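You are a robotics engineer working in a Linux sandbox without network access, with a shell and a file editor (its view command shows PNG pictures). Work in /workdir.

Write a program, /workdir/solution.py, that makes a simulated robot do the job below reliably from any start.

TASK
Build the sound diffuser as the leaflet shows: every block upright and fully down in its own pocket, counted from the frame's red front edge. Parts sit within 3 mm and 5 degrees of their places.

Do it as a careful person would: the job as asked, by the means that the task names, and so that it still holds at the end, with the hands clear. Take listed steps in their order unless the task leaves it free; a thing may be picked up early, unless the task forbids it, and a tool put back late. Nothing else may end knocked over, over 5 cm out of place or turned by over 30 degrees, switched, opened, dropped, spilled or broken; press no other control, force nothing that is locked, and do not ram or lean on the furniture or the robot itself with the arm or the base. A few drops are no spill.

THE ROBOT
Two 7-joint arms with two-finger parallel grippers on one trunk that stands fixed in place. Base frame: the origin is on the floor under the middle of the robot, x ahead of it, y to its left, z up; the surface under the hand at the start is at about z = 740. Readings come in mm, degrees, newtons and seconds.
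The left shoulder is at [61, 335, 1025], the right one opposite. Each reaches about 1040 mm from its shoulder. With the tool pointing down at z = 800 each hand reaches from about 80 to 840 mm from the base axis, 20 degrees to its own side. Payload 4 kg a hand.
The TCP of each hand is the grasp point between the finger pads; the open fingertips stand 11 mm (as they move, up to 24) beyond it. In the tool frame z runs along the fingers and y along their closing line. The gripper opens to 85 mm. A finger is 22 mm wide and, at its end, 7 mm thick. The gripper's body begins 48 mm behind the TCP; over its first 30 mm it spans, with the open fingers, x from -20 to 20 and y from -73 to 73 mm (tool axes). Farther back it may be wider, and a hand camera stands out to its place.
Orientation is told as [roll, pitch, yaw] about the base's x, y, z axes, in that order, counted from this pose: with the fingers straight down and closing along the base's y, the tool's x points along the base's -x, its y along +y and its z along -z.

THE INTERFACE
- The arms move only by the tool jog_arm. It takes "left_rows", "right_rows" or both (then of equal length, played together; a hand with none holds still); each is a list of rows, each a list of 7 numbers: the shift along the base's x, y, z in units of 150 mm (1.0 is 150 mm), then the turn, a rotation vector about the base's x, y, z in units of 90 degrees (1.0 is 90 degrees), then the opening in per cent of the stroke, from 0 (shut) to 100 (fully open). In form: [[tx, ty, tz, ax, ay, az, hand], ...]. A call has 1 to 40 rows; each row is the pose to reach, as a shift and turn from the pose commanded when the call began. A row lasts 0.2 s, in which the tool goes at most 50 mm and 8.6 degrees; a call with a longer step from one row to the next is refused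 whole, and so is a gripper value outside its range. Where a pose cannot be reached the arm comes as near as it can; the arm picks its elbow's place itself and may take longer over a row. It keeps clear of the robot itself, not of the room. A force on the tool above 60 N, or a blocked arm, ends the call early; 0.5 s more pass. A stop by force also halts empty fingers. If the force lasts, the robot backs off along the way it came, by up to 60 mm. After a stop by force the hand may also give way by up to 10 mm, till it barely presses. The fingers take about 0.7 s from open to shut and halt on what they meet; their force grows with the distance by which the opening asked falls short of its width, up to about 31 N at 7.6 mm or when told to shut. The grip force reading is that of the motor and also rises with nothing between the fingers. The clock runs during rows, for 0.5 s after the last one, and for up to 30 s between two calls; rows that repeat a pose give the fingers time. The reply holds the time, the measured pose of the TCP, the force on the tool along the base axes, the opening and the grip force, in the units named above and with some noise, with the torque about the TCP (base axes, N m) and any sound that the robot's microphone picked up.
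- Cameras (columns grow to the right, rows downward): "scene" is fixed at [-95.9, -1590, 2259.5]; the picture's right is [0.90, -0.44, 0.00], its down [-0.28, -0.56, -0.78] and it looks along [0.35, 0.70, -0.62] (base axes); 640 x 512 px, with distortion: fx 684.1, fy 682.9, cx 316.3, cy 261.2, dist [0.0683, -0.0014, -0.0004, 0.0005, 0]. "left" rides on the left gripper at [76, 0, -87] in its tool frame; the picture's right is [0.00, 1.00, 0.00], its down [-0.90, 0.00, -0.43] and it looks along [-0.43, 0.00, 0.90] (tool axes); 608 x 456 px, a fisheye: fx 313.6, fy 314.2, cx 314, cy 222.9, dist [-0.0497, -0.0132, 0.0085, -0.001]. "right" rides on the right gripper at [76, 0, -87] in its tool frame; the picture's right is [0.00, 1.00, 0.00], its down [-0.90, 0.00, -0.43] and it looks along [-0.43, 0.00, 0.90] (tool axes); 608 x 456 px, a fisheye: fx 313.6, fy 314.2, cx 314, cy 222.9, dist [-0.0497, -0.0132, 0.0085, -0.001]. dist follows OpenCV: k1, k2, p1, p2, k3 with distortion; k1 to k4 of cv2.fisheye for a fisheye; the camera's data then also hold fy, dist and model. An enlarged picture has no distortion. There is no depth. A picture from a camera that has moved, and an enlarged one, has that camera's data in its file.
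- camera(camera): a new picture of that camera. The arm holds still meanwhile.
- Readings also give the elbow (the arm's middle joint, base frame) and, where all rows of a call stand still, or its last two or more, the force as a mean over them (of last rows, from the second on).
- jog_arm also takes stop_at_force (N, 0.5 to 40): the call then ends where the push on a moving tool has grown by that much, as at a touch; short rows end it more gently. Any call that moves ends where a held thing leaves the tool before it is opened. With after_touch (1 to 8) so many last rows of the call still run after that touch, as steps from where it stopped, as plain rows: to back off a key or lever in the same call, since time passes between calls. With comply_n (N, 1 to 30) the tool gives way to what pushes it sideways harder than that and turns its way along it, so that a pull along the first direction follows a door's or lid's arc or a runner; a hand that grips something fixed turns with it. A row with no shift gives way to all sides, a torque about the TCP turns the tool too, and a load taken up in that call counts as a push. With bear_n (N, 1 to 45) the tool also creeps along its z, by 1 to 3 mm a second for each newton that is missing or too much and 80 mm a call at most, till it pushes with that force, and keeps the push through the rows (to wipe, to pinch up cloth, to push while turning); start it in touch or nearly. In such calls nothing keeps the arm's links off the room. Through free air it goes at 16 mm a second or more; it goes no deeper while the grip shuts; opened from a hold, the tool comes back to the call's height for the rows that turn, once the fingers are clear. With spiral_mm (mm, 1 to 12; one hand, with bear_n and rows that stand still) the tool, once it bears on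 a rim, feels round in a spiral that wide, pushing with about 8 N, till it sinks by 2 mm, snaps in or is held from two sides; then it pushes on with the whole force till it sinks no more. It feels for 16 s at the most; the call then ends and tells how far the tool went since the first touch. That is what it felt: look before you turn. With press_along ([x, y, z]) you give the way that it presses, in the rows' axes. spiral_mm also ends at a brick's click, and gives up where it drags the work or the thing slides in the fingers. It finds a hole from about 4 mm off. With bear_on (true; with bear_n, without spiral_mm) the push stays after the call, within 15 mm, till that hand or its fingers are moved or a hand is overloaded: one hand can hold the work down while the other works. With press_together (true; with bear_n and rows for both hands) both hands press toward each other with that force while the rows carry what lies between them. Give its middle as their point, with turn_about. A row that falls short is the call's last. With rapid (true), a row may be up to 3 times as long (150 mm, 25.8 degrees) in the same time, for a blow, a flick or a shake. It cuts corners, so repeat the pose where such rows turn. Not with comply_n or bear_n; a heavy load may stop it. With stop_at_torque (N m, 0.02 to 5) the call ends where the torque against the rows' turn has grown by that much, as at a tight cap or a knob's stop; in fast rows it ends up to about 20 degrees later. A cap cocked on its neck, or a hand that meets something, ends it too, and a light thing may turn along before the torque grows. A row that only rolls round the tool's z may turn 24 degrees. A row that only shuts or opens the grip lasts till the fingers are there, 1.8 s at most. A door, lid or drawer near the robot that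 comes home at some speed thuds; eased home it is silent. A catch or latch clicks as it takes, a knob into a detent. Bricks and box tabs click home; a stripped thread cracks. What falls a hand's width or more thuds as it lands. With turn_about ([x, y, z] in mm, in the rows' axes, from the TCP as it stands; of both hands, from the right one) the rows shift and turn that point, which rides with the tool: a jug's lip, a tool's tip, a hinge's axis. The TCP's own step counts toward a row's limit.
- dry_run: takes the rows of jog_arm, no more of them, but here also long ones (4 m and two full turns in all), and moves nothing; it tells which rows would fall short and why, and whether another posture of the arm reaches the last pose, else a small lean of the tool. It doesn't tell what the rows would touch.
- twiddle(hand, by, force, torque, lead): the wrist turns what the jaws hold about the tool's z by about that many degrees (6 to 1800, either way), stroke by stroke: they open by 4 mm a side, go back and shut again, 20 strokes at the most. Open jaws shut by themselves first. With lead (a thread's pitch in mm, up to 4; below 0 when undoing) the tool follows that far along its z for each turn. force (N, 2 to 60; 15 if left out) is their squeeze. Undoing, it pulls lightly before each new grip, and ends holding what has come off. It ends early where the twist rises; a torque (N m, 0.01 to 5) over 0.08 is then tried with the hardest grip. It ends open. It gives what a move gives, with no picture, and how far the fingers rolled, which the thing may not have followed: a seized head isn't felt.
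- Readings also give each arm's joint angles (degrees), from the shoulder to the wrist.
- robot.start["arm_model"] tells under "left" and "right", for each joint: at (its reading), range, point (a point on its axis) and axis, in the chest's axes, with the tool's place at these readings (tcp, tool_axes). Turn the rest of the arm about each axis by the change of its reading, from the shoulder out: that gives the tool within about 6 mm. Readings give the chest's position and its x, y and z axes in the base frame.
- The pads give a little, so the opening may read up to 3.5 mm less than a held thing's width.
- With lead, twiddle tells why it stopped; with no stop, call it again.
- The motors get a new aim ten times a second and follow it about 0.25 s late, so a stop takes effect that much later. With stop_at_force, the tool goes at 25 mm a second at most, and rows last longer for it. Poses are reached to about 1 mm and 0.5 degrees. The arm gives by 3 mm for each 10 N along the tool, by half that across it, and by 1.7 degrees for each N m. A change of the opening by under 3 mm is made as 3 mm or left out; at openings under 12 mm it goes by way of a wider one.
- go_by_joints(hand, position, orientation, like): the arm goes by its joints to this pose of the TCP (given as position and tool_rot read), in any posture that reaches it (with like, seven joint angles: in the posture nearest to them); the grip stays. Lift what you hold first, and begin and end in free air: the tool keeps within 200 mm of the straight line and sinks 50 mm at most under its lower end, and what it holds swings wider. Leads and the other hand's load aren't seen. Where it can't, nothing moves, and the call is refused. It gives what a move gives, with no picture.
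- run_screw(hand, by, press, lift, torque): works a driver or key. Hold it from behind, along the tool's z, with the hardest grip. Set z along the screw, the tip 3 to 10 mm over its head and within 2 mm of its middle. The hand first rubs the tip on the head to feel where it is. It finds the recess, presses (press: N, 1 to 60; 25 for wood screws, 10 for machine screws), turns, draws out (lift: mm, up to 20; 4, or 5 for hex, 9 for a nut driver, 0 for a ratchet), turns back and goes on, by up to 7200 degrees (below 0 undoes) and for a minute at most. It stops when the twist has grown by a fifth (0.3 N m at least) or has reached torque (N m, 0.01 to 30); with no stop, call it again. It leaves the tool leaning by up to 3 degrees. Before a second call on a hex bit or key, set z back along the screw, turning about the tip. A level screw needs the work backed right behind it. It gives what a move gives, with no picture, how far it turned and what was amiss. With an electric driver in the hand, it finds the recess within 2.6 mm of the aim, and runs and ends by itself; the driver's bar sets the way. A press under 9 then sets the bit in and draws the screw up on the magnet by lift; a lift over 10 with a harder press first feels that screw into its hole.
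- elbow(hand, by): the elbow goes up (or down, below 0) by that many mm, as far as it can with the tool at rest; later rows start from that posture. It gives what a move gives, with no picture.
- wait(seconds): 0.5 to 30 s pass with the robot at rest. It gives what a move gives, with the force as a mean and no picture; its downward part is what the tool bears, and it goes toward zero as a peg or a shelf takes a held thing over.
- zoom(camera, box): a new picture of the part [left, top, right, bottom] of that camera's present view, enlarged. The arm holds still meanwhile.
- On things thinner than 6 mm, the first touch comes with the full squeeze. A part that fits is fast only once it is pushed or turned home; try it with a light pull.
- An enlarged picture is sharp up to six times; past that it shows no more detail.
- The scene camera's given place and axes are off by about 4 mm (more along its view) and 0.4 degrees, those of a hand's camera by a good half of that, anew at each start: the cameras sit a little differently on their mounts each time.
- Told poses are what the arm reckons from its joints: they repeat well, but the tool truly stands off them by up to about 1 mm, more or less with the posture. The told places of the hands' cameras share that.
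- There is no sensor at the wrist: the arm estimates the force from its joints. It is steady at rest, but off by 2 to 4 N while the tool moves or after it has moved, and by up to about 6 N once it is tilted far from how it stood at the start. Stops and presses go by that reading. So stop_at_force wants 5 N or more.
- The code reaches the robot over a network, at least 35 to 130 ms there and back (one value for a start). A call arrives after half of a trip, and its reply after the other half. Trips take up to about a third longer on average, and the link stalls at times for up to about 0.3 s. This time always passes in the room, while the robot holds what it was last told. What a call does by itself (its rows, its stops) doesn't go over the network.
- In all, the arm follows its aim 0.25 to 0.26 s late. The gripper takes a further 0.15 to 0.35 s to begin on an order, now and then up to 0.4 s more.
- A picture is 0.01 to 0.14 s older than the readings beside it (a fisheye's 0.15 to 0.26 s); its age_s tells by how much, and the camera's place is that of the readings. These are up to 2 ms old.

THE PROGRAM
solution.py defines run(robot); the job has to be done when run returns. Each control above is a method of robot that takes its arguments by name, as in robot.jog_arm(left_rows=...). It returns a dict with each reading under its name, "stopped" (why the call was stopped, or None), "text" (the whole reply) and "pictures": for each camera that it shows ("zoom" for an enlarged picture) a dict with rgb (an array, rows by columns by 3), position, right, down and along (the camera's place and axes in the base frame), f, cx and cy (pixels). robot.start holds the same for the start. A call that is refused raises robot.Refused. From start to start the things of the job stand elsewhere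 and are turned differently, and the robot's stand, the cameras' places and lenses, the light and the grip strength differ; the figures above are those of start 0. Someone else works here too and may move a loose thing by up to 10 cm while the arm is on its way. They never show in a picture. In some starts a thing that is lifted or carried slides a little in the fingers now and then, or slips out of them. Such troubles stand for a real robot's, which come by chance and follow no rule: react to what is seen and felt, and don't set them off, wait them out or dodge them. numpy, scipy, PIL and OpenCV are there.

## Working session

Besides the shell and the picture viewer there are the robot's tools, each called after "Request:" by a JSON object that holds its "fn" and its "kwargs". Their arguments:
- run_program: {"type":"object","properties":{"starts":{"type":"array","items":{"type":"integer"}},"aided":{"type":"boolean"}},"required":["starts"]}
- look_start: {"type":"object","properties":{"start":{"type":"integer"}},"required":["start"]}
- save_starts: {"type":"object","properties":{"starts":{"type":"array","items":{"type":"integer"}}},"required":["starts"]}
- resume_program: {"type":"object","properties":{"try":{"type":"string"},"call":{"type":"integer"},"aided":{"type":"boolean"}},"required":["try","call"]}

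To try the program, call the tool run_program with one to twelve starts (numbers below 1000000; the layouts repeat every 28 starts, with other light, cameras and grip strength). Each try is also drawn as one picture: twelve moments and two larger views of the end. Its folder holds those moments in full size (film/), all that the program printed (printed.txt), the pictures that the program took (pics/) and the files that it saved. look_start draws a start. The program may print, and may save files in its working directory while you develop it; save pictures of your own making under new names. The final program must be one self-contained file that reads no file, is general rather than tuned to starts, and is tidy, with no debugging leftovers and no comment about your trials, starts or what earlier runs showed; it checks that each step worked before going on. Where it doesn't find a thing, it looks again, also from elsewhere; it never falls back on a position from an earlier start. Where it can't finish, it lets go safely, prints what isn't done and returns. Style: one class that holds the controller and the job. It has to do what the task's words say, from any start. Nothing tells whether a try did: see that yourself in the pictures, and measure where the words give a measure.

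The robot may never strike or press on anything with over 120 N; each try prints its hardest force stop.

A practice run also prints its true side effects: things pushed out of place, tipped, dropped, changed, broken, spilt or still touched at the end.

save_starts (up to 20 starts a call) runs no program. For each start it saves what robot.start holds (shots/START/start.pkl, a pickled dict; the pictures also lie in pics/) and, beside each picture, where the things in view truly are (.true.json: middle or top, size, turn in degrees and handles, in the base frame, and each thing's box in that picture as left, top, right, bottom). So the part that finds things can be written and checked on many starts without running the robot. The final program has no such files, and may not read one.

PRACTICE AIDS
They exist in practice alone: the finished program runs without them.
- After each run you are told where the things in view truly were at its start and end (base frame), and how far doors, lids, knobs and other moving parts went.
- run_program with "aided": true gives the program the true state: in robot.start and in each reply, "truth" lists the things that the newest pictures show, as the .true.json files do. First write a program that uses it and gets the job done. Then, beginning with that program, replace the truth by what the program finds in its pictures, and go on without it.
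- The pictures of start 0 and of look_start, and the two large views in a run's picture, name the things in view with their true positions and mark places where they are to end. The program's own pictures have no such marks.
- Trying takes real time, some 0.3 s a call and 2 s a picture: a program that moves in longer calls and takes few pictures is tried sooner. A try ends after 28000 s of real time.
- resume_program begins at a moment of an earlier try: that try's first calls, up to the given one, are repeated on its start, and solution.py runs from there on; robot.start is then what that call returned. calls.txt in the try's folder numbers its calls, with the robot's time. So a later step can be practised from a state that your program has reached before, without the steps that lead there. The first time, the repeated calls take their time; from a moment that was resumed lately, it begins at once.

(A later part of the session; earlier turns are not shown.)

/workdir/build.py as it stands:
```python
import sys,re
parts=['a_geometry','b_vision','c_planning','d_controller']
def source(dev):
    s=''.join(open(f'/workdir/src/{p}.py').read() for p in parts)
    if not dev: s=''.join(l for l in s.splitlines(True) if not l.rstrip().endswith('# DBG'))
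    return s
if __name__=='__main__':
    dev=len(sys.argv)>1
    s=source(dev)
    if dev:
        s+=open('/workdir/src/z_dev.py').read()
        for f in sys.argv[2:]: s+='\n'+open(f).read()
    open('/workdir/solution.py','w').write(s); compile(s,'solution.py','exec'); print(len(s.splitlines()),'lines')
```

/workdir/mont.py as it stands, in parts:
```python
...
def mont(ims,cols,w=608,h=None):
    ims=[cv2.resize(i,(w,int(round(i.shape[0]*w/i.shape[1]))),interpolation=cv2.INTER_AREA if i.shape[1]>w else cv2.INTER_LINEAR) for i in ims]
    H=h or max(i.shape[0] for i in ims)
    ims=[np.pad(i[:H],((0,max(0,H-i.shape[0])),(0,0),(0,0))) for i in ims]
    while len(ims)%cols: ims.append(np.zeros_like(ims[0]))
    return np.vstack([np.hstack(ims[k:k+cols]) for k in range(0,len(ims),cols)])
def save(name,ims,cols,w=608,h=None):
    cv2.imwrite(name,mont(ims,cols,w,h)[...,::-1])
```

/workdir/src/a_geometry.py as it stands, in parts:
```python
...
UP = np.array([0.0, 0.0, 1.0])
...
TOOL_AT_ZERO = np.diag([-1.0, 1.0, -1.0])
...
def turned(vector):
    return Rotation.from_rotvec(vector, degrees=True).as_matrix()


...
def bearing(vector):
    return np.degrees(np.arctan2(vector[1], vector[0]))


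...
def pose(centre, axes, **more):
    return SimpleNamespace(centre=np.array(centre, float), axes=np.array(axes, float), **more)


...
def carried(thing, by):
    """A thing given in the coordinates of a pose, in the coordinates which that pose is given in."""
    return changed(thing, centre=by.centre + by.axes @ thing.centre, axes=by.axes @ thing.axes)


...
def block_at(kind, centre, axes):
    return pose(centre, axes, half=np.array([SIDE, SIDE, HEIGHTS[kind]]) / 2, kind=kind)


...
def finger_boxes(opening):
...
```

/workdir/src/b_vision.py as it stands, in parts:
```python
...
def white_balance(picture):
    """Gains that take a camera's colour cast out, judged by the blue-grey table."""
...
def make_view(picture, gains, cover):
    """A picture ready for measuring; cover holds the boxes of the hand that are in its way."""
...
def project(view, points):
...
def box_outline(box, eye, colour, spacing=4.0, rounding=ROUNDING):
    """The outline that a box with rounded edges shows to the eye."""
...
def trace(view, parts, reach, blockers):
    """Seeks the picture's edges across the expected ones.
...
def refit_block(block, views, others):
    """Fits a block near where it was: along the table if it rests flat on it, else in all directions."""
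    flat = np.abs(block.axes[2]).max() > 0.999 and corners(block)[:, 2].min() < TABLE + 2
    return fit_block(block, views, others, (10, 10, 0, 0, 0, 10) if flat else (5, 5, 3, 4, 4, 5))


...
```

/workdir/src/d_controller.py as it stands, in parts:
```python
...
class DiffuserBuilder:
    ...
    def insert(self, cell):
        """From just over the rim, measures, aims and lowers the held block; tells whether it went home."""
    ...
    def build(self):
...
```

Request:
{"fn": "run_program", "kwargs": {"starts": [2], "aided": true}}

```text
start 2: the program ran to its end; ended at 5735 s after 4171 calls; force stops 0; side effects: none; picture: runs/008_start2/film.png
truly, at the start (base frame, mm): diffuser frame middle [537.0, 33.0, 755.0], turned -94.0 degrees; cream diffuser block middle [415.0, 209.0, 757.0], turned -76.0 degrees; cream diffuser block middle [432.0, -389.0, 757.0], turned 135.0 degrees; cream diffuser block middle [585.0, 479.0, 757.0], turned -105.0 degrees; cream diffuser block middle [498.0, -251.0, 757.0], turned -83.0 degrees; orange diffuser block middle [403.0, -230.0, 768.0], turned -124.0 degrees; orange diffuser block middle [498.0, -155.0, 768.0], turned -94.0 degrees; cream diffuser block middle [500.0, 338.0, 757.0], turned -104.0 degrees; orange diffuser block middle [480.0, 204.0, 768.0], turned -4.0 degrees; orange diffuser block middle [589.0, -150.0, 768.0], turned -79.0 degrees; teal diffuser block middle [627.0, 330.0, 779.0], turned 175.0 degrees; teal diffuser block middle [594.0, 224.0, 779.0], turned -92.0 degrees; orange diffuser block middle [568.0, -231.0, 768.0], turned -103.0 degrees; teal diffuser block middle [608.0, 396.0, 779.0], turned -92.0 degrees; teal diffuser block middle [693.0, -367.0, 779.0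], turned -88.0 degrees; teal diffuser block middle [596.0, -293.0, 779.0], turned -88.0 degrees
truly, at the end (base frame, mm): diffuser frame middle [543.0, 33.0, 755.0], turned -92.0 degrees; cream diffuser block middle [621.0, 30.0, 778.0], turned 23.0 degrees; cream diffuser block middle [479.0, -10.0, 775.0], turned 178.0 degrees; cream diffuser block middle [575.0, 78.0, 775.0], turned -92.0 degrees; cream diffuser block middle [524.0, -58.0, 775.0], turned -92.0 degrees; orange diffuser block middle [403.0, -230.0, 768.0], turned -124.0 degrees; orange diffuser block middle [483.0, 82.0, 786.0], turned -3.0 degrees; cream diffuser block middle [531.0, 125.0, 775.0], turned -93.0 degrees; orange diffuser block middle [480.0, 204.0, 768.0], turned -4.0 degrees; orange diffuser block middle [589.0, -150.0, 768.0], turned -79.0 degrees; teal diffuser block middle [627.0, 330.0, 779.0], turned 175.0 degrees; teal diffuser block middle [594.0, 224.0, 779.0], turned -92.0 degrees; orange diffuser block middle [614.0, -219.0, 768.0], turned -105.0 degrees; teal diffuser block middle [608.0, 396.0, 779.0], turned -92.0 degrees; teal diffuser block middle [318.0, -82.0, 760.0], turned -92.0 degrees; teal diffuser block middle [596.0, -293.0, 779.0], turned -88.0 degrees
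Not done: no block is seated in column 1, row 1; column 1, row 3; column 1, row 4; column 2, row 2; column 2, row 4; column 3, row 1; column 3, row 2; column 3, row 3; column 3, row 4; column 4, row 2; column 4, row 3; column 4, row 4; column 5, row 1; column 5, row 3; column 5, row 4.
clock 5734.8 real 5374
```

```bash
cd /workdir; wc runs/008_start2/debug.txt; head -120 runs/008_start2/debug.txt | cut -c1-220; du -sh runs/008_start2
```

```text
 1139 11073 65829 runs/008_start2/debug.txt
[6][8][10][12][15][17][19][21]frame [542.61  33.79 740.  ] -93.83 0.56
[23][25][28][30]mount left [-1.17  0.09 -1.8 ] [ 0.06 -0.01 -0.05] 0.72
[33][35][38][40]mount right [-0.13 -2.35  2.11] [ 0.11  0.09 -0.06] 0.72
[42]plan (np.float32(1.0), ['obcto', 'tcbob', 'ctobc', 'botct'])
[44][45]plan None
[47]plan (np.float32(1.0), ['obcto', 'tcbob', 'ctobc', 'botct'])
leaflet [832.33 -28.16 862.77] [-0.83 -0.04  0.56]
missing {'cream': 0, 'orange': 0, 'teal': 0, 'brown': 0}
73 cream [ 499.07 -249.13  757.  ] -> (4, 1) right 18 7 -4 2.38
[51]  look [-0.02 -0.99  0.  ] 0.79 52 62.0
[55]  close [-0.33 -0.52  0.  ] 0.02 1.0 41
[59]  held [-0.93 -0.28  0.68] [ 0.  0. -0.] 0.53 38
  hover [-0.54  0.53  0.98] 0.0
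[63]  held [ 0.41  0.41 -0.11] [ 0.    0.01 -0.  ] 0.77 38
  low [ 1.01 -0.29 -0.17] 0.06 1.0 181 [0.09 0.08]
  miss [-0.09  0.11  0.  ]
  insert 0 0 gap -1.15 [0.8, 1.3, 0.5]
[68]  seat [-0.09  0.02 -0.52] 0.95 37
110 cream [ 432.42 -387.26  757.  ] -> (3, 0) right 8 -45 -4 2.9
[72]  look [ 0.25 -1.28 -0.  ] 0.98 52 62.0
[76]  close [-0.47 -0.03  0.  ] 0.07 1.0 41
[80]  held [-0.74  0.09  1.25] [ 0.    0.01 -0.  ] 0.97 38
  hover [ 0.35  0.23 -0.26] 0.05
[84]  held [ 0.59  0.09 -1.1 ] [ 0. -0. -0.] 0.77 38
  low [ 0.22 -0.32  0.12] 0.02 0.95 137 [0.09 0.09]
  miss [-0.51  1.03  0.  ]
  insert 0 0 gap -1.16 [-0.3, 0.8, 0.0]
[91]  seat [ 0.02  0.2  -0.29] 1.0 39
146 cream [499.38 339.44 757.  ] -> (1, 2) left 18 -14 -4 2.23
[96]gone cream [414.94 210.53 757.  ] 0.48 29 0.78
gone brown [653.05 221.3  790.  ] 0.43 34 0.74
[98][100][102][104]gone orange [ 568.88 -230.4   768.  ] 0.0 88 0.0
gone teal [ 598.25 -292.83  779.  ] 0.42 73 0.5
found brown [653.71 220.79 790.  ] 0.0 0.5
missing {'cream': 1, 'orange': 1, 'teal': 1, 'brown': 0}
[106][108][110][112][115][117][119][121]found cream [415.9  209.59 760.  ] 90.0 0.76
found teal [ 596.81 -291.63  779.  ] 0.0 0.68
found orange [ 614.4  -216.92  768.  ] 0.0 0.62
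missing {'cream': 0, 'orange': 0, 'teal': 0, 'brown': 0}
186 cream [499.02 339.8  757.  ] -> (0, 1) left 18 -13 -4 2.19
[126]gone brown [653.84 221.09 790.  ] 0.43 36 0.73
[128][130][132][134]found brown [653.4  221.45 790.  ] 0.0 0.56
missing {'cream': 0, 'orange': 0, 'teal': 0, 'brown': 0}
209 cream [499.59 339.46 757.  ] -> (0, 1) left 18 -14 -4 2.2
[138]gone brown [653.4  221.45 790.  ] 0.36 35 0.7
[140][142][144][146]found brown [653.35 220.96 790.  ] 0.0 0.52
missing {'cream': 0, 'orange': 0, 'teal': 0, 'brown': 0}
222 cream [499.57 339.23 757.  ] -> (0, 1) left 18 -14 -4 2.2
[150]gone brown [653.35 220.96 790.  ] 0.45 34 0.74
[152][154][156][158]found brown [653.45 220.92 790.  ] 0.0 0.54
missing {'cream': 0, 'orange': 0, 'teal': 0, 'brown': 0}
235 cream [499.52 339.03 757.  ] -> (0, 1) left 18 -14 -4 2.2
[162]gone brown [653.45 220.92 790.  ] 0.38 35 0.71
[164][166][168][170]found brown [653.7  221.15 790.  ] 0.0 0.53
missing {'cream': 0, 'orange': 0, 'teal': 0, 'brown': 0}
247 cream [499.47 339.37 757.  ] -> (0, 1) left 18 -14 -4 2.2
[174]gone brown [653.7  221.15 790.  ] 0.42 34 0.71
[176][178][180][182]found brown [653.36 221.08 790.  ] 0.0 0.53
missing {'cream': 0, 'orange': 0, 'teal': 0, 'brown': 0}
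260 cream [499.45 339.06 757.  ] -> (0, 1) left 18 -14 -4 2.2
[186]gone brown [653.36 221.08 790.  ] 0.4 34 0.7
[188][190][192][194]found brown [653.26 221.29 790.  ] 0.0 0.56
missing {'cream': 0, 'orange': 0, 'teal': 0, 'brown': 0}
272 cream [499.3  339.37 757.  ] -> (0, 1) left 18 -14 -4 2.2
[198]gone brown [653.26 221.29 790.  ] 0.35 34 0.7
[200][202][204][206]found brown [653.51 221.2  790.  ] 0.0 0.53
missing {'cream': 0, 'orange': 0, 'teal': 0, 'brown': 0}
285 cream [499.26 338.82 757.  ] -> (1, 2) left 18 -14 -4 2.22
[210]gone brown [653.51 221.2  790.  ] 0.39 34 0.72
[212][214][216][218]found brown [653.36 221.48 790.  ] 0.0 0.55
missing {'cream': 0, 'orange': 0, 'teal': 0, 'brown': 0}
297 cream [499.56 339.39 757.  ] -> (1, 2) left 18 -14 -4 2.23
[222]gone brown [653.36 221.48 790.  ] 0.36 34 0.72
[224][226][228][230]found brown [653.14 221.36 790.  ] 0.0 0.54
missing {'cream': 0, 'orange': 0, 'teal': 0, 'brown': 0}
310 cream [499.43 339.21 757.  ] -> (1, 2) left 18 -14 -4 2.23
[234]gone brown [653.14 221.36 790.  ] 0.37 35 0.73
[236][238][240][242]found brown [653.55 221.25 790.  ] 0.0 0.53
missing {'cream': 0, 'orange': 0, 'teal': 0, 'brown': 0}
323 cream [499.27 339.45 757.  ] -> (0, 1) left 18 -14 -4 2.2
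[246]gone brown [653.55 221.25 790.  ] 0.37 33 0.69
[248][250][252][254]found brown [653.61 221.04 790.  ] 0.0 0.53
missing {'cream': 0, 'orange': 0, 'teal': 0, 'brown': 0}
336 cream [499.46 339.16 757.  ] -> (0, 1) left 18 -14 -4 2.2
[258]gone brown [653.61 221.04 790.  ] 0.46 36 0.73
[260][262][264][266]found brown [653.54 221.2  790.  ] 0.0 0.54
missing {'cream': 0, 'orange': 0, 'teal': 0, 'brown': 0}
349 cream [499.49 339.49 757.  ] -> (0, 1) left 18 -14 -4 2.2
[270]gone brown [653.54 221.2  790.  ] 0.37 34 0.72
[272][274][276][278]found brown [653.   221.31 790.  ] 0.0 0.52
missing {'cream': 0, 'orange': 0, 'teal': 0, 'brown': 0}
361 cream [499.36 339.41 757.  ] -> (1, 2) left 18 -14 -4 2.23
[282]gone brown [653.   221.31 790.  ] 0.34 35 0.71
[284][286][288][290]found brown [653.41 221.06 790.  ] 0.0 0.53
missing {'cream': 0, 'orange': 0, 'teal': 0, 'brown': 0}
373 cream [499.56 339.14 757.  ] -> (1, 2) left 18 -14 -4 2.23
[294]gone brown [653.41 221.06 790.  ] 0.41 36 0.71
[296][298][300][302]found brown [653.59 221.04 790.  ] 0.0 0.53
missing {'cream': 0, 'orange': 0, 'teal': 0, 'brown': 0}
386 cream [499.53 339.23 757.  ] -> (0, 1) left 18 -14 -4 2.2
[306]gone brown [653.59 221.04 790.  ] 0.35 34 0.72
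[308][310][312][314]found brown [653.43 221.16 790.  ] 0.0 0.52
missing {'cream': 0, 'orange': 0, 'teal': 0, 'brown': 0}
399 cream [499.17 339.12 757.  ] -> (0, 1) left 18 -14 -4 2.2
[318]gone brown [653.43 221.16 790.  ] 0.43 36 0.71
[320][322][324][326]found brown [653.49 221.51 790.  ] 0.0 0.54
missing {'cream': 0, 'orange': 0, 'teal': 0, 'brown': 0}
411 cream [499.87 339.6  757.  ] -> (0, 1) left 18 -14 -4 2.2
[330]gone brown [653.49 221.51 790.  ] 0.41 36 0.73
[332][334][336][338]found brown [653.26 221.5  790.  ] 0.0 0.54
missing {'cream': 0, 'orange': 0, 'teal': 0, 'brown': 0}
424 cream [499.48 339.58 757.  ] -> (0, 1) left 18 -14 -4 2.2
[342]gone brown [653.26 221.5  790.  ] 0.38 34 0.72
[344][346][348][350]found brown [653.29 221.23 790.  ] 0.0 0.56
missing {'cream': 0, 'orange': 0, 'teal': 0, 'brown': 0}
437 cream [499.33 338.8  757.  ] -> (0, 1) left 18 -14 -4 2.2
[354]gone brown [653.29 221.23 790.  ] 0.41 34 0.71
[356][358][360][362]found brown [653.   221.18 790.  ] 0.0 0.53
missing {'cream': 0, 'orange': 0, 'teal': 0, 'brown': 0}
449 cream [499.48 339.57 757.  ] -> (0, 1) left 18 -14 -4 2.2
1.1G	runs/008_start2
```

View /workdir/runs/008_start2/film.png

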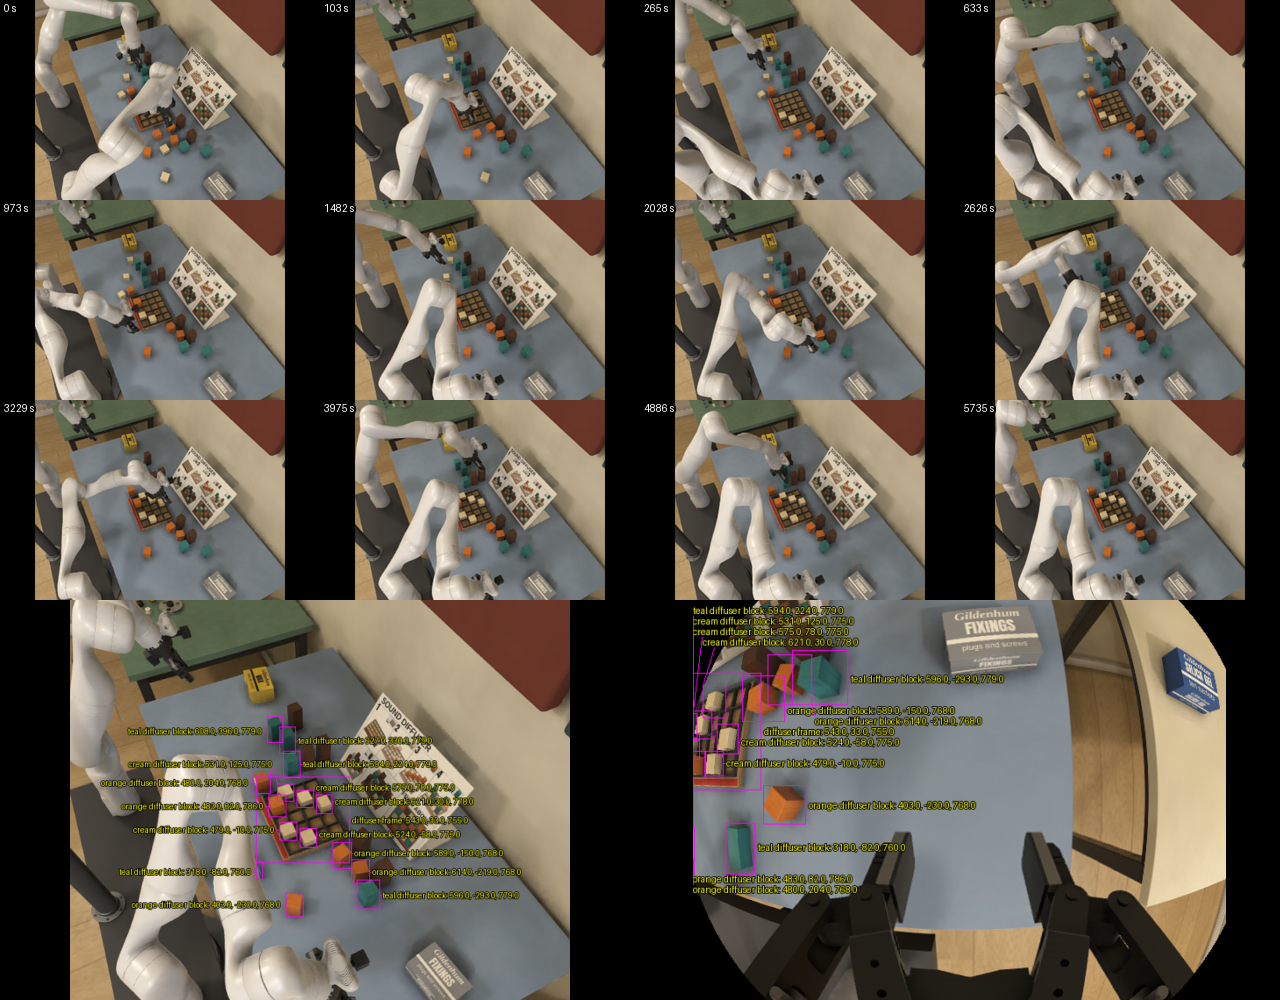

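```bash
cd /workdir; tail -n +121 runs/008_start2/debug.txt | grep -v "^missing\|found\|gone\|-> (" | cut -c1-230 | head -120; echo; grep -o "gone [a-z]* \[[^]]*\]" runs/008_start2/debug.txt | sed 's/\.[0-9]*//g' | awk '{print $2, int(substr($3,2)/20)*20, $4}' | sort | uniq -c | sort -rn | head -20
```

```text
[390]  look [ 0.12 -0.01 -0.  ] 0.5 62 62.0
[394]  close [ 0.25  0.18 -0.  ] 0.0 0.37 62
[407]  look [-0.05 -0.84 -0.  ] 0.56 62 62.0
[411]  close [ 0.4   0.04 -0.  ] 0.21 0.37 62
[424]  look [-0.03 -0.36 -0.  ] 0.54 62 62.0
[428]  close [ 1.69 -1.14 -0.  ] 0.72 0.44 62
[443]  look [-0.52  0.4  -0.  ] 0.61 62 62.0
[447]  close [-0.32 -0.96  0.  ] 0.52 0.53 51
[451]  held [-0.62  0.67  0.18] [-0.    0.01  0.01] 0.79 48
  hover [ 0.8  -0.55  0.11] 0.05
[455]  held [ 0.82  0.22 -0.93] [0.01 0.01 0.02] 0.94 48
  low [-0.04  0.65 -0.31] 0.02 0.94 144 [0.14 0.07]
  miss [ 0.3  -0.83  0.  ]
  insert 0 0 gap -1.05 [-2.2, -0.8, 0.6]
[462]  seat [ 0.03 -0.1  -0.63] 0.9 49
[466]frame not shown 0.85 322
  look [0. 0. 0.] 1.0 62 62.0
[470]  close [-1.49 -1.03  0.  ] 0.25 0.39 51
[501]  look [0. 0. 0.] 0.54 95 62.0
[505]  close [-0.17 -2.27 -0.  ] 4.95 0.43 61
[520]frame not shown 0.86 321
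  look [0. 0. 0.] 0.91 248 62.0
[524]  close [-1.98 -1.09  0.  ] 0.58 0.35 51
[554]  look [ 0.37 -0.3  -0.  ] 0.58 62 62.0
[558]  close [-0.32 -0.34 -0.  ] 0.68 0.34 53
[571]  look [0. 0. 0.] 0.62 163 62.0
[575]  close [ 0.66 -0.88 -0.  ] 0.5 0.35 62
[588]  look [ 0.15 -0.75 -0.  ] 0.55 62 62.0
[592]  close [ 1.4  -1.14 -0.  ] 0.14 0.44 62
[607]  look [0. 0. 0.] 0.91 248 62.0
[611]  close [-2.01 -0.85  0.  ] 0.17 0.34 51
[622][624][626][628][631][633][635][637]unseated (1, 0) orange [ 0.58 -0.63 -3.1 ] 0.84 145
[639][641][643][645][648][650][652][654]missing {'cream': 0, 'orange': 0, 'teal': 0, 'brown': 0}
[658]frame not shown 0.85 323
  look [0. 0. 0.] 0.59 360 62.0
[662]  close [-3.94 -1.64  0.  ] 0.8 0.34 49
[692]  look [ 0.16 -1.81 -0.  ] 0.61 62 62.0
[696]  close [ 0.85 -0.45 -0.  ] 0.08 0.35 62
[709]  look [ 0.2  -1.06 -0.  ] 0.55 62 62.0
[713]  close [ 1.19 -1.25 -0.  ] 1.34 0.44 62
[728]frame not shown 0.84 323
  look [-1.43 -0.94  0.  ] 0.53 62 62.0
[732]  close [-0.73 -0.38  0.  ] 1.43 0.35 51
[763]  look [-1.66 -1.56 -0.  ] 0.56 62 62.0
[767]  close [ 1.68 -1.27 -0.  ] 0.72 0.42 62
[782]frame not shown 0.83 322
  look [-1.6  -0.43 -0.  ] 0.51 62 62.0
[786]  close [-0.44 -0.33  0.  ] 0.52 0.36 51
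[817]  look [-1.49 -0.46 -0.  ] 0.55 62 62.0
[821]  close [ 1.12 -1.52 -0.  ] 1.12 0.4 62
[836]frame not shown 0.85 322
  look [-1.61 -0.44 -0.  ] 0.53 62 62.0
[840]  close [-0.53 -0.41  0.  ] 0.5 0.35 51
[870]  look [-0.94  0.09 -0.  ] 0.56 62 62.0
[874]  close [ 2.14 -0.6  -0.  ] 0.91 0.35 62
[887]  look [ 0.08 -0.46 -0.  ] 0.54 62 62.0
[891]  close [ 0.56 -0.06 -0.  ] 0.41 0.35 62
[904]  look [-0.96 -0.05 -0.  ] 0.55 62 62.0
[908]  close [ 1.52 -0.56 -0.  ] 1.06 0.44 62
[921]  look [0. 0. 0.] 0.61 163 62.0
[925]  close [ 0.87 -0.56 -0.  ] 0.76 0.42 62
[938]  look [ 0.42 -0.98 -0.  ] 0.54 62 62.0
[942]  close [ 1.09 -0.93 -0.  ] 0.61 0.44 62
[957]frame not shown 0.86 322
  look [-1.25 -0.43 -0.  ] 0.54 62 62.0
[961]  close [-0.61 -0.28  0.  ] 0.81 0.35 51
[991]  look [0. 0. 0.] 0.6 323 62.0
[995]  close [ 0.89 -0.37 -0.  ] 0.29 0.36 74
[1008]  look [0. 0. 0.] 0.94 216 62.0
[1012]  close [-0.64 -0.3  -0.  ] 0.33 0.34 67
[1025]  look [0. 0. 0.] 0.92 213 62.0
[1029]  close [-0.61 -0.47 -0.  ] 0.5 0.32 72
[1042]  look [0. 0. 0.] 0.94 215 62.0
[1046]  close [ 0.77 -0.48 -0.  ] 0.02 0.36 74
[1059]  look [-0.55  0.31 -0.  ] 0.51 74 62.0
[1063]  close [ 1.19 -0.71 -0.  ] 0.15 0.36 74
[1076]  look [0. 0. 0.] 0.9 217 62.0
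[1080]  close [-0.31 -0.5  -0.  ] 0.3 0.31 74
[1093]  look [0. 0. 0.] 0.95 215 62.0
[1097]  close [-0.48 -0.45 -0.  ] 0.33 0.31 73
[1110]  look [0. 0. 0.] 0.9 212 62.0
[1114]  close [-0.47 -0.25 -0.  ] 0.52 0.31 74
[1127]  look [0. 0. 0.] 0.93 214 62.0
[1131]  close [-0.84 -0.39 -0.  ] 0.53 0.32 68
[1144]  look [0. 0. 0.] 0.92 213 62.0
[1148]  close [-0.62 -0.48 -0.  ] 0.94 0.3 74
[1161]  look [0. 0. 0.] 0.96 215 62.0
[1165]  close [-0.87 -0.43 -0.  ] 0.6 0.31 74
[1178]  look [0. 0. 0.] 0.92 214 62.0
[1182]  close [ 1.18 -0.22 -0.  ] 0.62 0.36 74
[1207]  look [0. 0. 0.] 0.94 296 62.0
[1211]  close [-0.57 -0.23 -0.  ] 0.53 0.35 65
[1224]  look [0. 0. 0.] 0.94 213 62.0
[1228]  close [ 0.79 -0.55 -0.  ] 0.31 0.36 74
[1241]  look [0. 0. 0.] 0.98 213 62.0
[1245]  close [-0.72 -0.51 -0.  ] 0.1 0.31 74
[1282]  look [0. 0. 0.] 0.97 296 62.0
[1286]  close [ 0.98 -0.42 -0.  ] 0.06 0.35 74
[1299]  look [0. 0. 0.] 0.95 214 62.0
[1303]  close [-1.07 -0.24 -0.  ] 0.77 0.31 74
[1316]  look [0. 0. 0.] 0.93 214 62.0
[1320]  close [-0.44 -0.42 -0.  ] 0.76 0.32 71
[1333]  look [0. 0. 0.] 0.92 212 62.0
[1337]  close [-0.57 -0.21 -0.  ] 0.74 0.31 72
[1350]  look [0. 0. 0.] 0.96 214 62.0
[1354]  close [-0.59 -0.57 -0.  ] 0.48 0.35 65
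[1367]  look [0. 0. 0.] 0.96 213 62.0
[1371]  close [ 0.85 -0.85 -0.  ] 0.9 0.36 74
[1384]  look [0. 0. 0.] 0.95 215 62.0
[1388]  close [-0.64 -0.64 -0.  ] 0.17 0.35 65
[1413]  look [0. 0. 0.] 0.68 232 62.0
[1417]  close [ 0.09 -0.37 -0.  ] 1.03 0.4 84
[1430]  look [0. 0. 0.] 0.73 310 62.0
[1434]  close [-0.65 -0.36 -0.  ] 3.24 0.23 79
[1709]  look [0. 0. 0.] 0.67 312 62.0
[1713]  close [-0.78 -0.37 -0.  ] 0.78 0.4 83
[1726]  look [0. 0. 0.] 0.69 336 62.0
[1730]  close [-0.58 -0.54 -0.  ] 2.26 0.25 79
[1743]  look [0. 0. 0.] 0.81 285 62.0
[1747]  close [ 0.41  0.   -0.  ] 0.3 0.29 84

     29 orange 0 403
     29 brown 640 221
     19 orange 0 615
      9 orange 460 204
      8 brown 0 655
      6 brown 0 661
      5 brown 640 220
      4 brown 0 662
      3 orange 460 202
      3 cream 400 210
      3 brown 680 411
      2 orange 460 203
      2 cream 400 209
      1 teal 580 223
      1 teal 0 598
      1 orange 460 214
      1 orange 0 614
      1 orange 0 590
      1 orange 0 588
      1 orange 0 568
```

```bash
cd /workdir && cat > dev.py <<'E'
import sys,pickle,traceback,time,os,glob
sys.path.insert(0,'/workdir')
import build,mont
exec(build.source(True))
np.set_printoptions(suppress=True,precision=2,linewidth=200)
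def dbg(*a): print(*[round(float(x),2) if isinstance(x,(float,np.floating)) else x for x in a])
def load(run,upto=10**9):
    f=open(glob.glob(f'/workdir/runs/{run}*/log.pkl')[0],'rb'); L=[]
    while len(L)<=upto:
        try: L.append(pickle.load(f))
        except EOFError: break
    return L
def dec(r):
    r=dict(r)
    if r.get('pictures'): r['pictures']={k:{**p,'rgb':cv2.imdecode(p['rgb'],1)} for k,p in r['pictures'].items()}
    return r
def reading(L,n):
    while 'left_position' not in L[n][2]: n-=1
    return L[n][2]
def tool_at(L,n,h):
    r=reading(L,n); return pose(r[h+'_position'],Rotation.from_euler('xyz',r[h+'_tool_rot'],degrees=True).as_matrix()@TOOL_AT_ZERO)
def V(L,n,mounts=None):
    name,kw,r=L[n]; h=kw['camera']; r=dec(r); st=dec(L[0][2])
    tool=tool_at(L,n,h)
    v=make_view(r['pictures']['zoom' if name=='zoom' else h],white_balance(st['pictures'][h]),[carried(b,tool) for b in finger_boxes(reading(L,n)[h+'_opening'])])
    v.hand=h; v.tool=tool; v.truth=r.get('truth')
    if mounts: v.camera=carried(mounts[h],v.told)
    return v
PAL={'cream':(255,255,150),'orange':(255,120,0),'teal':(0,220,200),'brown':(150,0,200),'red':(255,0,0),'table':(40,60,140)}
def paint(v):
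    o=sum(v.colours[k][...,None]*np.array(c) for k,c in PAL.items())+np.maximum(v.colours['wood']-v.colours['cream'],0)[...,None]*np.array([90,130,30])
    return np.clip(o,0,255).astype(np.uint8)
def bright(v,g=0.7): return np.ascontiguousarray((np.clip(v.rgb/255,0,1)**g*255).astype(np.uint8))
def draw(im,v,parts,blockers=(),reach=1.5,s=1):
    t=trace(v,parts,reach,list(blockers))
    for row,p in zip(t,project(v,t[:,:3])):
        ok=row[8]*(abs(row[6])<2*row[7])
        cv2.circle(im,(int(round(p[0]*s)),int(round(p[1]*s))),2,(0,255,0) if ok>.5 else (255,255,0) if row[8]>.5 else (255,0,255),-1)
    return im
def true_block(t):
    k=t['name'].split()[0]; return block_at(k,t['centre'],turned(UP*t['yaw']))
E
cat > tmp/t4.py <<'E'
exec(open('/workdir/dev.py').read())
L=load('008',1500)
M={'left':pose([-1.17,.09,-1.8],turned([.06,-.01,-.05])),'right':pose([-.13,-2.35,2.11],turned([.11,.09,-.06]))}
ims=[]
for n in (394,470,995,1417):
    v=V(L,n,M); B=[true_block(t) for t in v.truth if 'block' in t['name']]
    b=min(B,key=lambda b:np.linalg.norm((b.centre-v.tool.centre)[:2]))
    if np.linalg.norm((b.centre-v.tool.centre)[:2])>25: b=block_at('brown',[*(v.tool.centre[:2]+4*v.tool.axes[:2,0]),790],turned(UP*bearing(v.tool.axes[:,0])))
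    b=refit_block(b,[v],[]); print(b.kind,b.support)
    ims+=[draw(bright(v),v,box_outline(b,v.camera.centre,b.kind)),paint(v)]
for n in (126,466):
    v=V(L,n,M); ims+=[bright(v),paint(v)]
mont.save('tmp/a.png',ims,4,450)
E
python3 tmp/t4.py
```

```text
orange 0.3709677419354839
orange 0.35294117647058826
teal 0.35135135135135137
brown 0.4005581166743651
```

View /workdir/tmp/a.png

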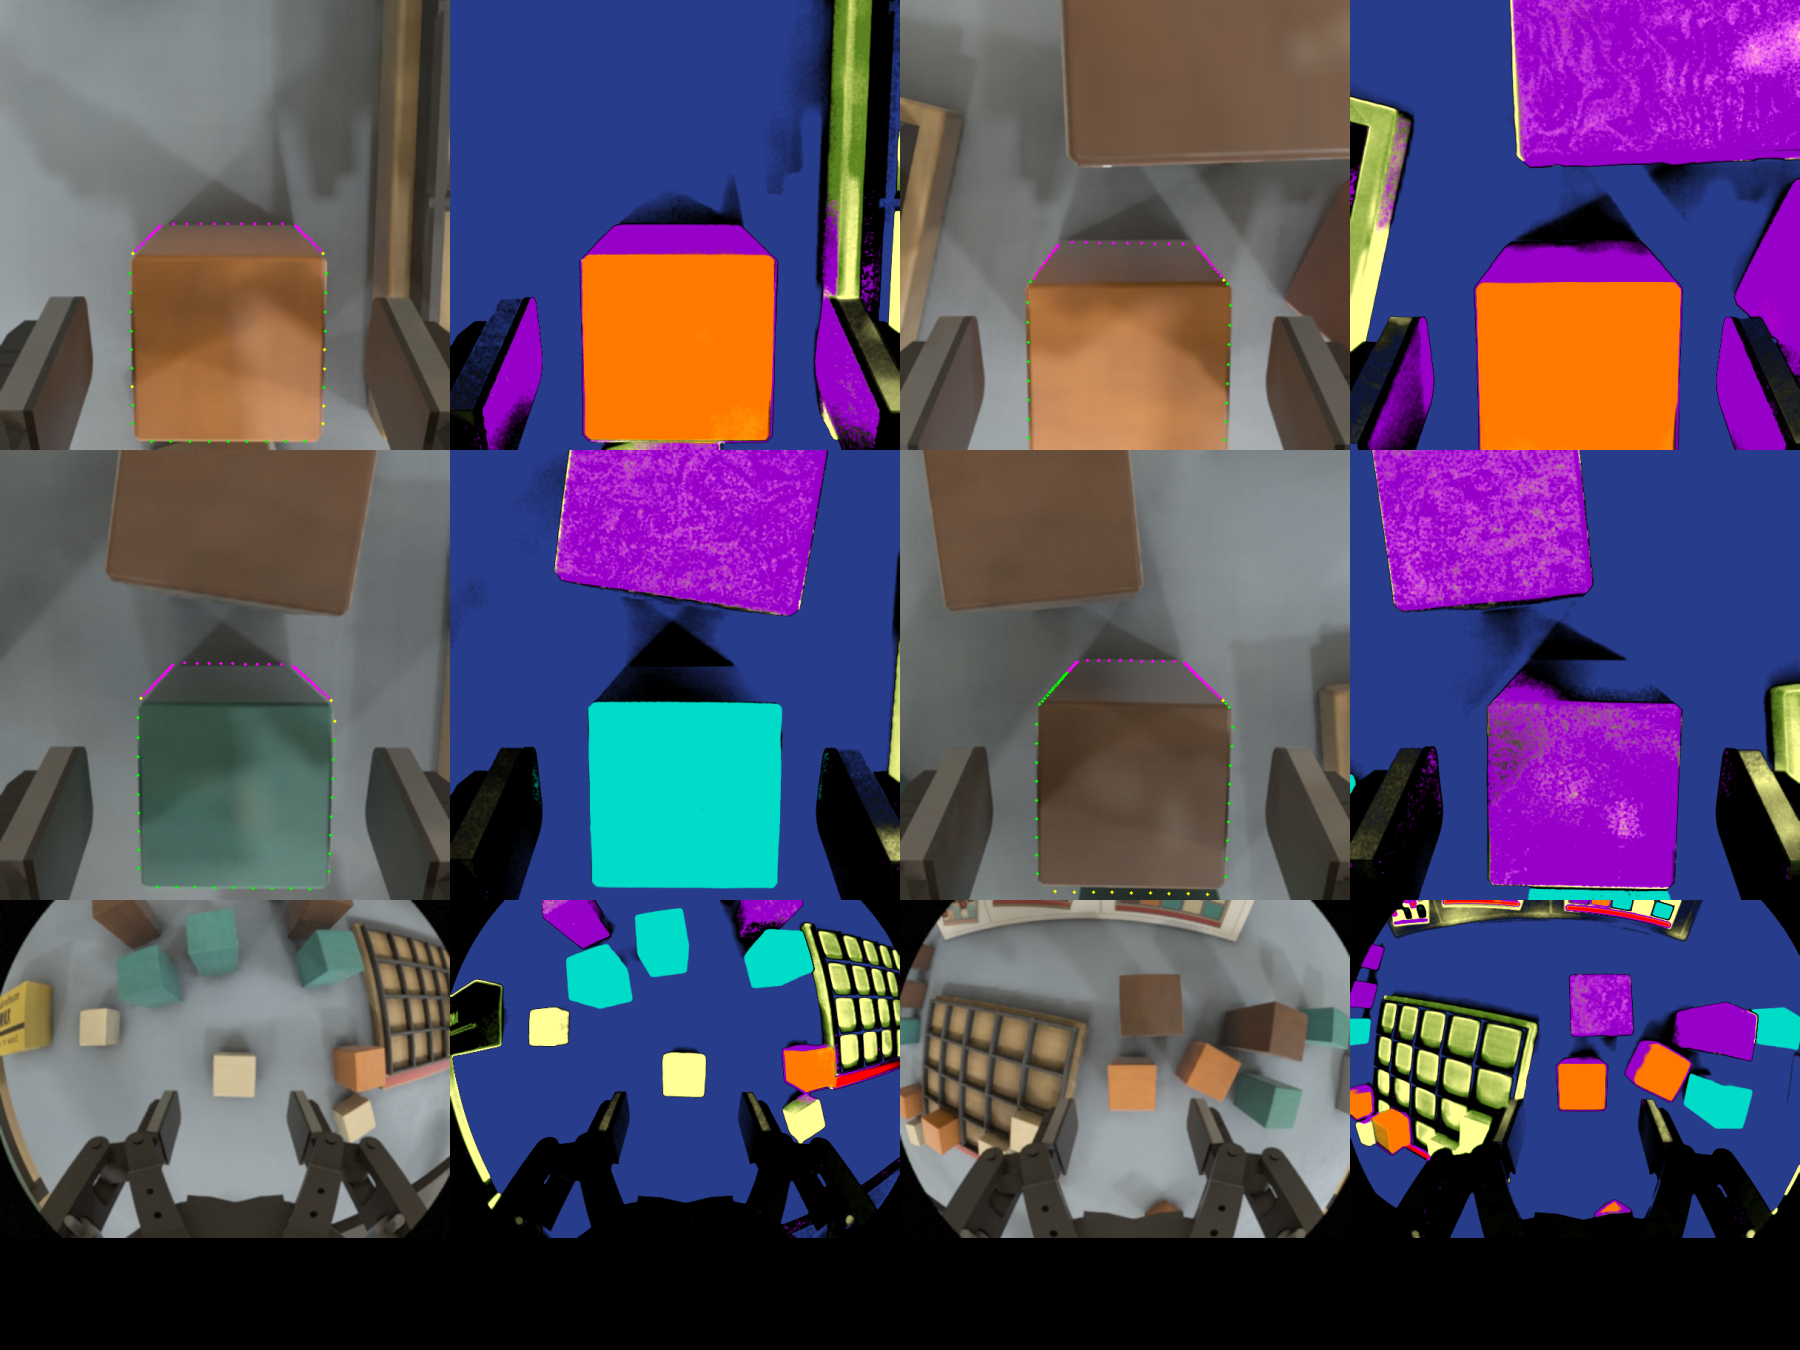

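```bash
cd /workdir && grep -n "DROPPED\|stopped\|short\|rehearse\|width\|Trace" runs/008_start2/debug.txt | cut -c1-260 | head -20; grep -n -B3 -A12 "DROPPED" runs/008_start2/debug.txt | cut -c1-220 | head -50; grep -n "insert\|seat " runs/008_start2/debug.txt | cut -c1-150 | head -40;  grep -n "found" runs/008_start2/debug.txt | grep -v " 0.0 0\.[0-9]*$" | sed 's/\[[0-9]*\]//g' | cut -c1-100 | head -20
```

```text
895:short right [467.02 -54.04 866.47] 4.02 0.37 [-90.1, -88.7, -65.4, 115.0, -89.5, 84.8, 22.5]
17:  insert 0 0 gap -1.15 [0.8, 1.3, 0.5]
18:[68]  seat [-0.09  0.02 -0.52] 0.95 37
27:  insert 0 0 gap -1.16 [-0.3, 0.8, 0.0]
28:[91]  seat [ 0.02  0.2  -0.29] 1.0 39
151:  insert 0 0 gap -1.05 [-2.2, -0.8, 0.6]
152:[462]  seat [ 0.03 -0.1  -0.63] 0.9 49
632:  insert 0 0 gap -0.3 [0.6, -0.6, -0.3]
633:[1977]  seat [ 0.16 -0.01 -0.31] 1.0 39
642:  insert 0 0 gap -0.91 [0.7, -0.6, -0.2]
643:[1998]  seat [ 0.31  0.32 -0.02] 0.9 39
652:  insert 0 0 gap -0.68 [1.9, -2.3, -0.3]
653:[2023]  seat [ 0.23 -0.34  2.65] 0.71 36
897:  insert 0 0 gap -0.55 [-1.9, 0.8, 1.6]
898:[3416]  seat [0. 0. 0.] 0.0 36
36:found cream [415.9  209.59 760.  ] 90.0 0.76
593:found cream [416.06 210.7  760.  ] 90.0 0.7
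621:found cream [416.39 210.54 760.  ] 90.0 0.67
900:found teal [317.29 -80.46 760.  ] 90.0 0.85
921:found orange [471.37 214.96 760.  ] 90.0 0.49
```

```bash
cd /workdir && sed -n '644,656p;884,904p' runs/008_start2/debug.txt | cut -c1-220; cat > tmp/t5.py <<'E'
exec(open('/workdir/dev.py').read())
L=load('008',3420)
for n in range(3392,3418):
    name,kw,r=L[n]
    tb=[(t['centre'],t['yaw'],t['tilt']) for t in r.get('truth',[]) if 'teal' in t['name'] and t['centre'][1]<0 and abs(t['centre'][0]-596)>3]
    print(n,name,r.get('clock'),r.get('right_position'),r.get('right_opening'),r.get('right_grip_force'),r.get('right_ft_force'),r.get('stopped'),tb if name in('camera','zoom') else '',[k for k in r if 'sound' in k or 'hear' in k], r['text'][:100] if name=='dry_run' else '')
ims=[bright(V(L,n)) for n in range(3392,3418) if L[n][0] in('camera','zoom')]
mont.save('tmp/a.png',ims[-6:],3,450)
E
python3 tmp/t5.py
```

```text
2613 cream [413.95 212.27 760.  ] -> (2, 3) left 40 104 -4 5.39
[2003]  look [0. 0. 0.] 0.58 218 62.0
[2007]  close [-0.53 -0.19 -0.  ] 1.26 0.57 36
[2012]  held [ 0.59 -0.31 -0.47] [ 0.    0.   -0.02] 0.59 22
  hover [-0.53  0.44  0.67] 0.13
[2016]  held [-10.23  -0.    20.01] [ 0. -0. -0.] 0.67 27
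  low [0.28 0.31 0.12] 0.01 0.92 75 [0.11 0.14]
  miss [0.82 0.36 0.  ]
  insert 0 0 gap -0.68 [1.9, -2.3, -0.3]
[2023]  seat [ 0.23 -0.34  2.65] 0.71 36
2654 orange [477.96 204.95 768.  ] -> (0, 3) left 18 2 -4 0.97
[2027]  look [ 0.52 -0.91 -0.  ] 0.55 62 62.0
[2031]  close [ 1.76 -0.18 -0.  ] 0.0 0.4 62
[3353][3355][3357][3359]found orange [ 615.47 -217.64  768.  ] 0.0 0.52
missing {'cream': 1, 'orange': 0, 'teal': 0, 'brown': 0}
[3361][3363][3365][3367][3370][3372][3374][3376]missing {'cream': 1, 'orange': 0, 'teal': 0, 'brown': 0}
[3378][3380][3382][3384][3387][3389][3391][3393]missing {'cream': 1, 'orange': 0, 'teal': 0, 'brown': 0}
4781 teal [ 695.3  -366.82  779.  ] -> (4, 0) right 18 2 -4 0.94
[3397]  look [-0.92 -0.23 -0.  ] 0.88 74 62.0
[3401]  close [-0.61 -0.39  0.  ] 0.39 0.86 65
[3405]  held [-0.47  0.06  0.04] [-0.  0.  0.] 0.34 60
  hover [ 1.22 -0.4   0.09] 0.16
[3409]  held [-9.64 -0.01  1.6 ] [  0.   -11.44  -0.01] 0.96 58
  low [ 0.21 -0.24  0.34] 0.06 0.87 224 [0.09 0.08]
short right [467.02 -54.04 866.47] 4.02 0.37 [-90.1, -88.7, -65.4, 115.0, -89.5, 84.8, 22.5]
  miss [ 1.1  -0.27  0.  ]
  insert 0 0 gap -0.55 [-1.9, 0.8, 1.6]
[3416]  seat [0. 0. 0.] 0.0 36
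unseated (4, 0) teal [0. 0. 0.] 0.0 36
[3418][3420][3423][3425]found teal [317.29 -80.46 760.  ] 90.0 0.85
missing {'cream': 0, 'orange': 0, 'teal': 0, 'brown': 0}
4832 teal [593.7 224.3 779. ] -> (1, 1) left 18 -2 -2 0.8
[3429]  look [0. 0. 0.] 0.68 268 62.0
[3433]  close [-0.83 -0.65 -0.  ] 0.34 0.3 74
3392 jog_arm 4781.4 [563.6, -495.9, 1009.5] 62.0 0.0 [-0.3, 1.8, -0.5] None  [] 
3393 camera None None None None None None [([693.0, -367.0, 779.0], -88.0, 0)] [] 
3394 dry_run None None None None None None  [] every row is in reach
3395 dry_run None None None None None None  [] every row is in reach
3396 jog_arm 4792.2 [689.1, -367.3, 882.3] 62.0 0.1 [-0.2, 0.8, -0.8] None  [] 
3397 camera None None None None None None [([693.0, -367.0, 779.0], -88.0, 0)] [] 
3398 jog_arm 4793.6 [688.7, -368.4, 882.3] 62.0 0.0 [0.5, 1.0, -0.2] None  [] 
3399 jog_arm 4796.6 [688.2, -367.4, 824.4] 62.0 0.0 [0.9, 0.0, -0.2] None  [] 
3400 jog_arm 4797.6 [688.3, -367.5, 824.7] 62.0 0.1 [0.9, 0.0, -0.1] None  [] 
3401 zoom None None None None None None [([693.0, -367.0, 779.0], -88.0, 0)] [] 
3402 jog_arm 4799.6 [688.3, -367.5, 824.7] 40.0 24.2 [1.1, 0.1, -0.1] None  [] 
3403 jog_arm 4801.6 [688.2, -368.3, 942.5] 40.0 23.1 [0.3, 0.7, -0.7] None  [] 
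3404 jog_arm 4804.7 [418.8, -49.8, 942.3] 40.0 23.9 [-0.2, 0.4, -0.8] None  [] 
3405 camera None None None None None None [([424.0, -50.0, 897.0], -94.0, 0)] [] 
3406 jog_arm 4806.1 [463.3, -53.7, 942.0] 40.0 23.6 [-0.8, 1.0, -1.1] None  [] 
3407 jog_arm 4809.9 [463.0, -53.7, 861.3] 40.0 23.5 [1.1, 1.1, 0.0] None  [] 
3408 jog_arm 4810.9 [463.1, -53.6, 861.8] 40.0 23.2 [1.0, 1.1, -0.3] None  [] 
3409 zoom None None None None None None [([469.0, -54.0, 817.0], -94.0, 0)] [] 
3410 jog_arm 4812.5 [460.8, -53.1, 867.3] 40.0 23.7 [-3.2, 2.1, 0.3] None  [] 
3411 jog_arm 4813.7 [462.6, -53.2, 867.7] 40.0 24.1 [-5.2, 1.2, 1.8] None  [] 
3412 jog_arm 4814.9 [463.4, -53.4, 868.1] 40.0 23.4 [-5.0, 2.1, 1.8] None  [] 
3413 jog_arm 4817.4 [464.7, -54.7, 849.0] 40.0 24.1 [-1.9, 0.8, 1.6] None  [] 
3414 jog_arm 4818.8 [465.5, -55.1, 848.1] 52.4 0.1 [0.0, 1.5, 0.8] None  [] 
3415 jog_arm 4820.2 [465.5, -54.8, 881.1] 51.9 0.0 [0.5, 1.0, -1.2] None  [] 
3416 camera None None None None None None [([318.0, -82.0, 760.0], -92.0, 90)] [] 
3417 jog_arm 4822.2 [381.9, -146.5, 957.8] 51.9 0.1 [0.5, 1.9, 0.2] None  [] 
```

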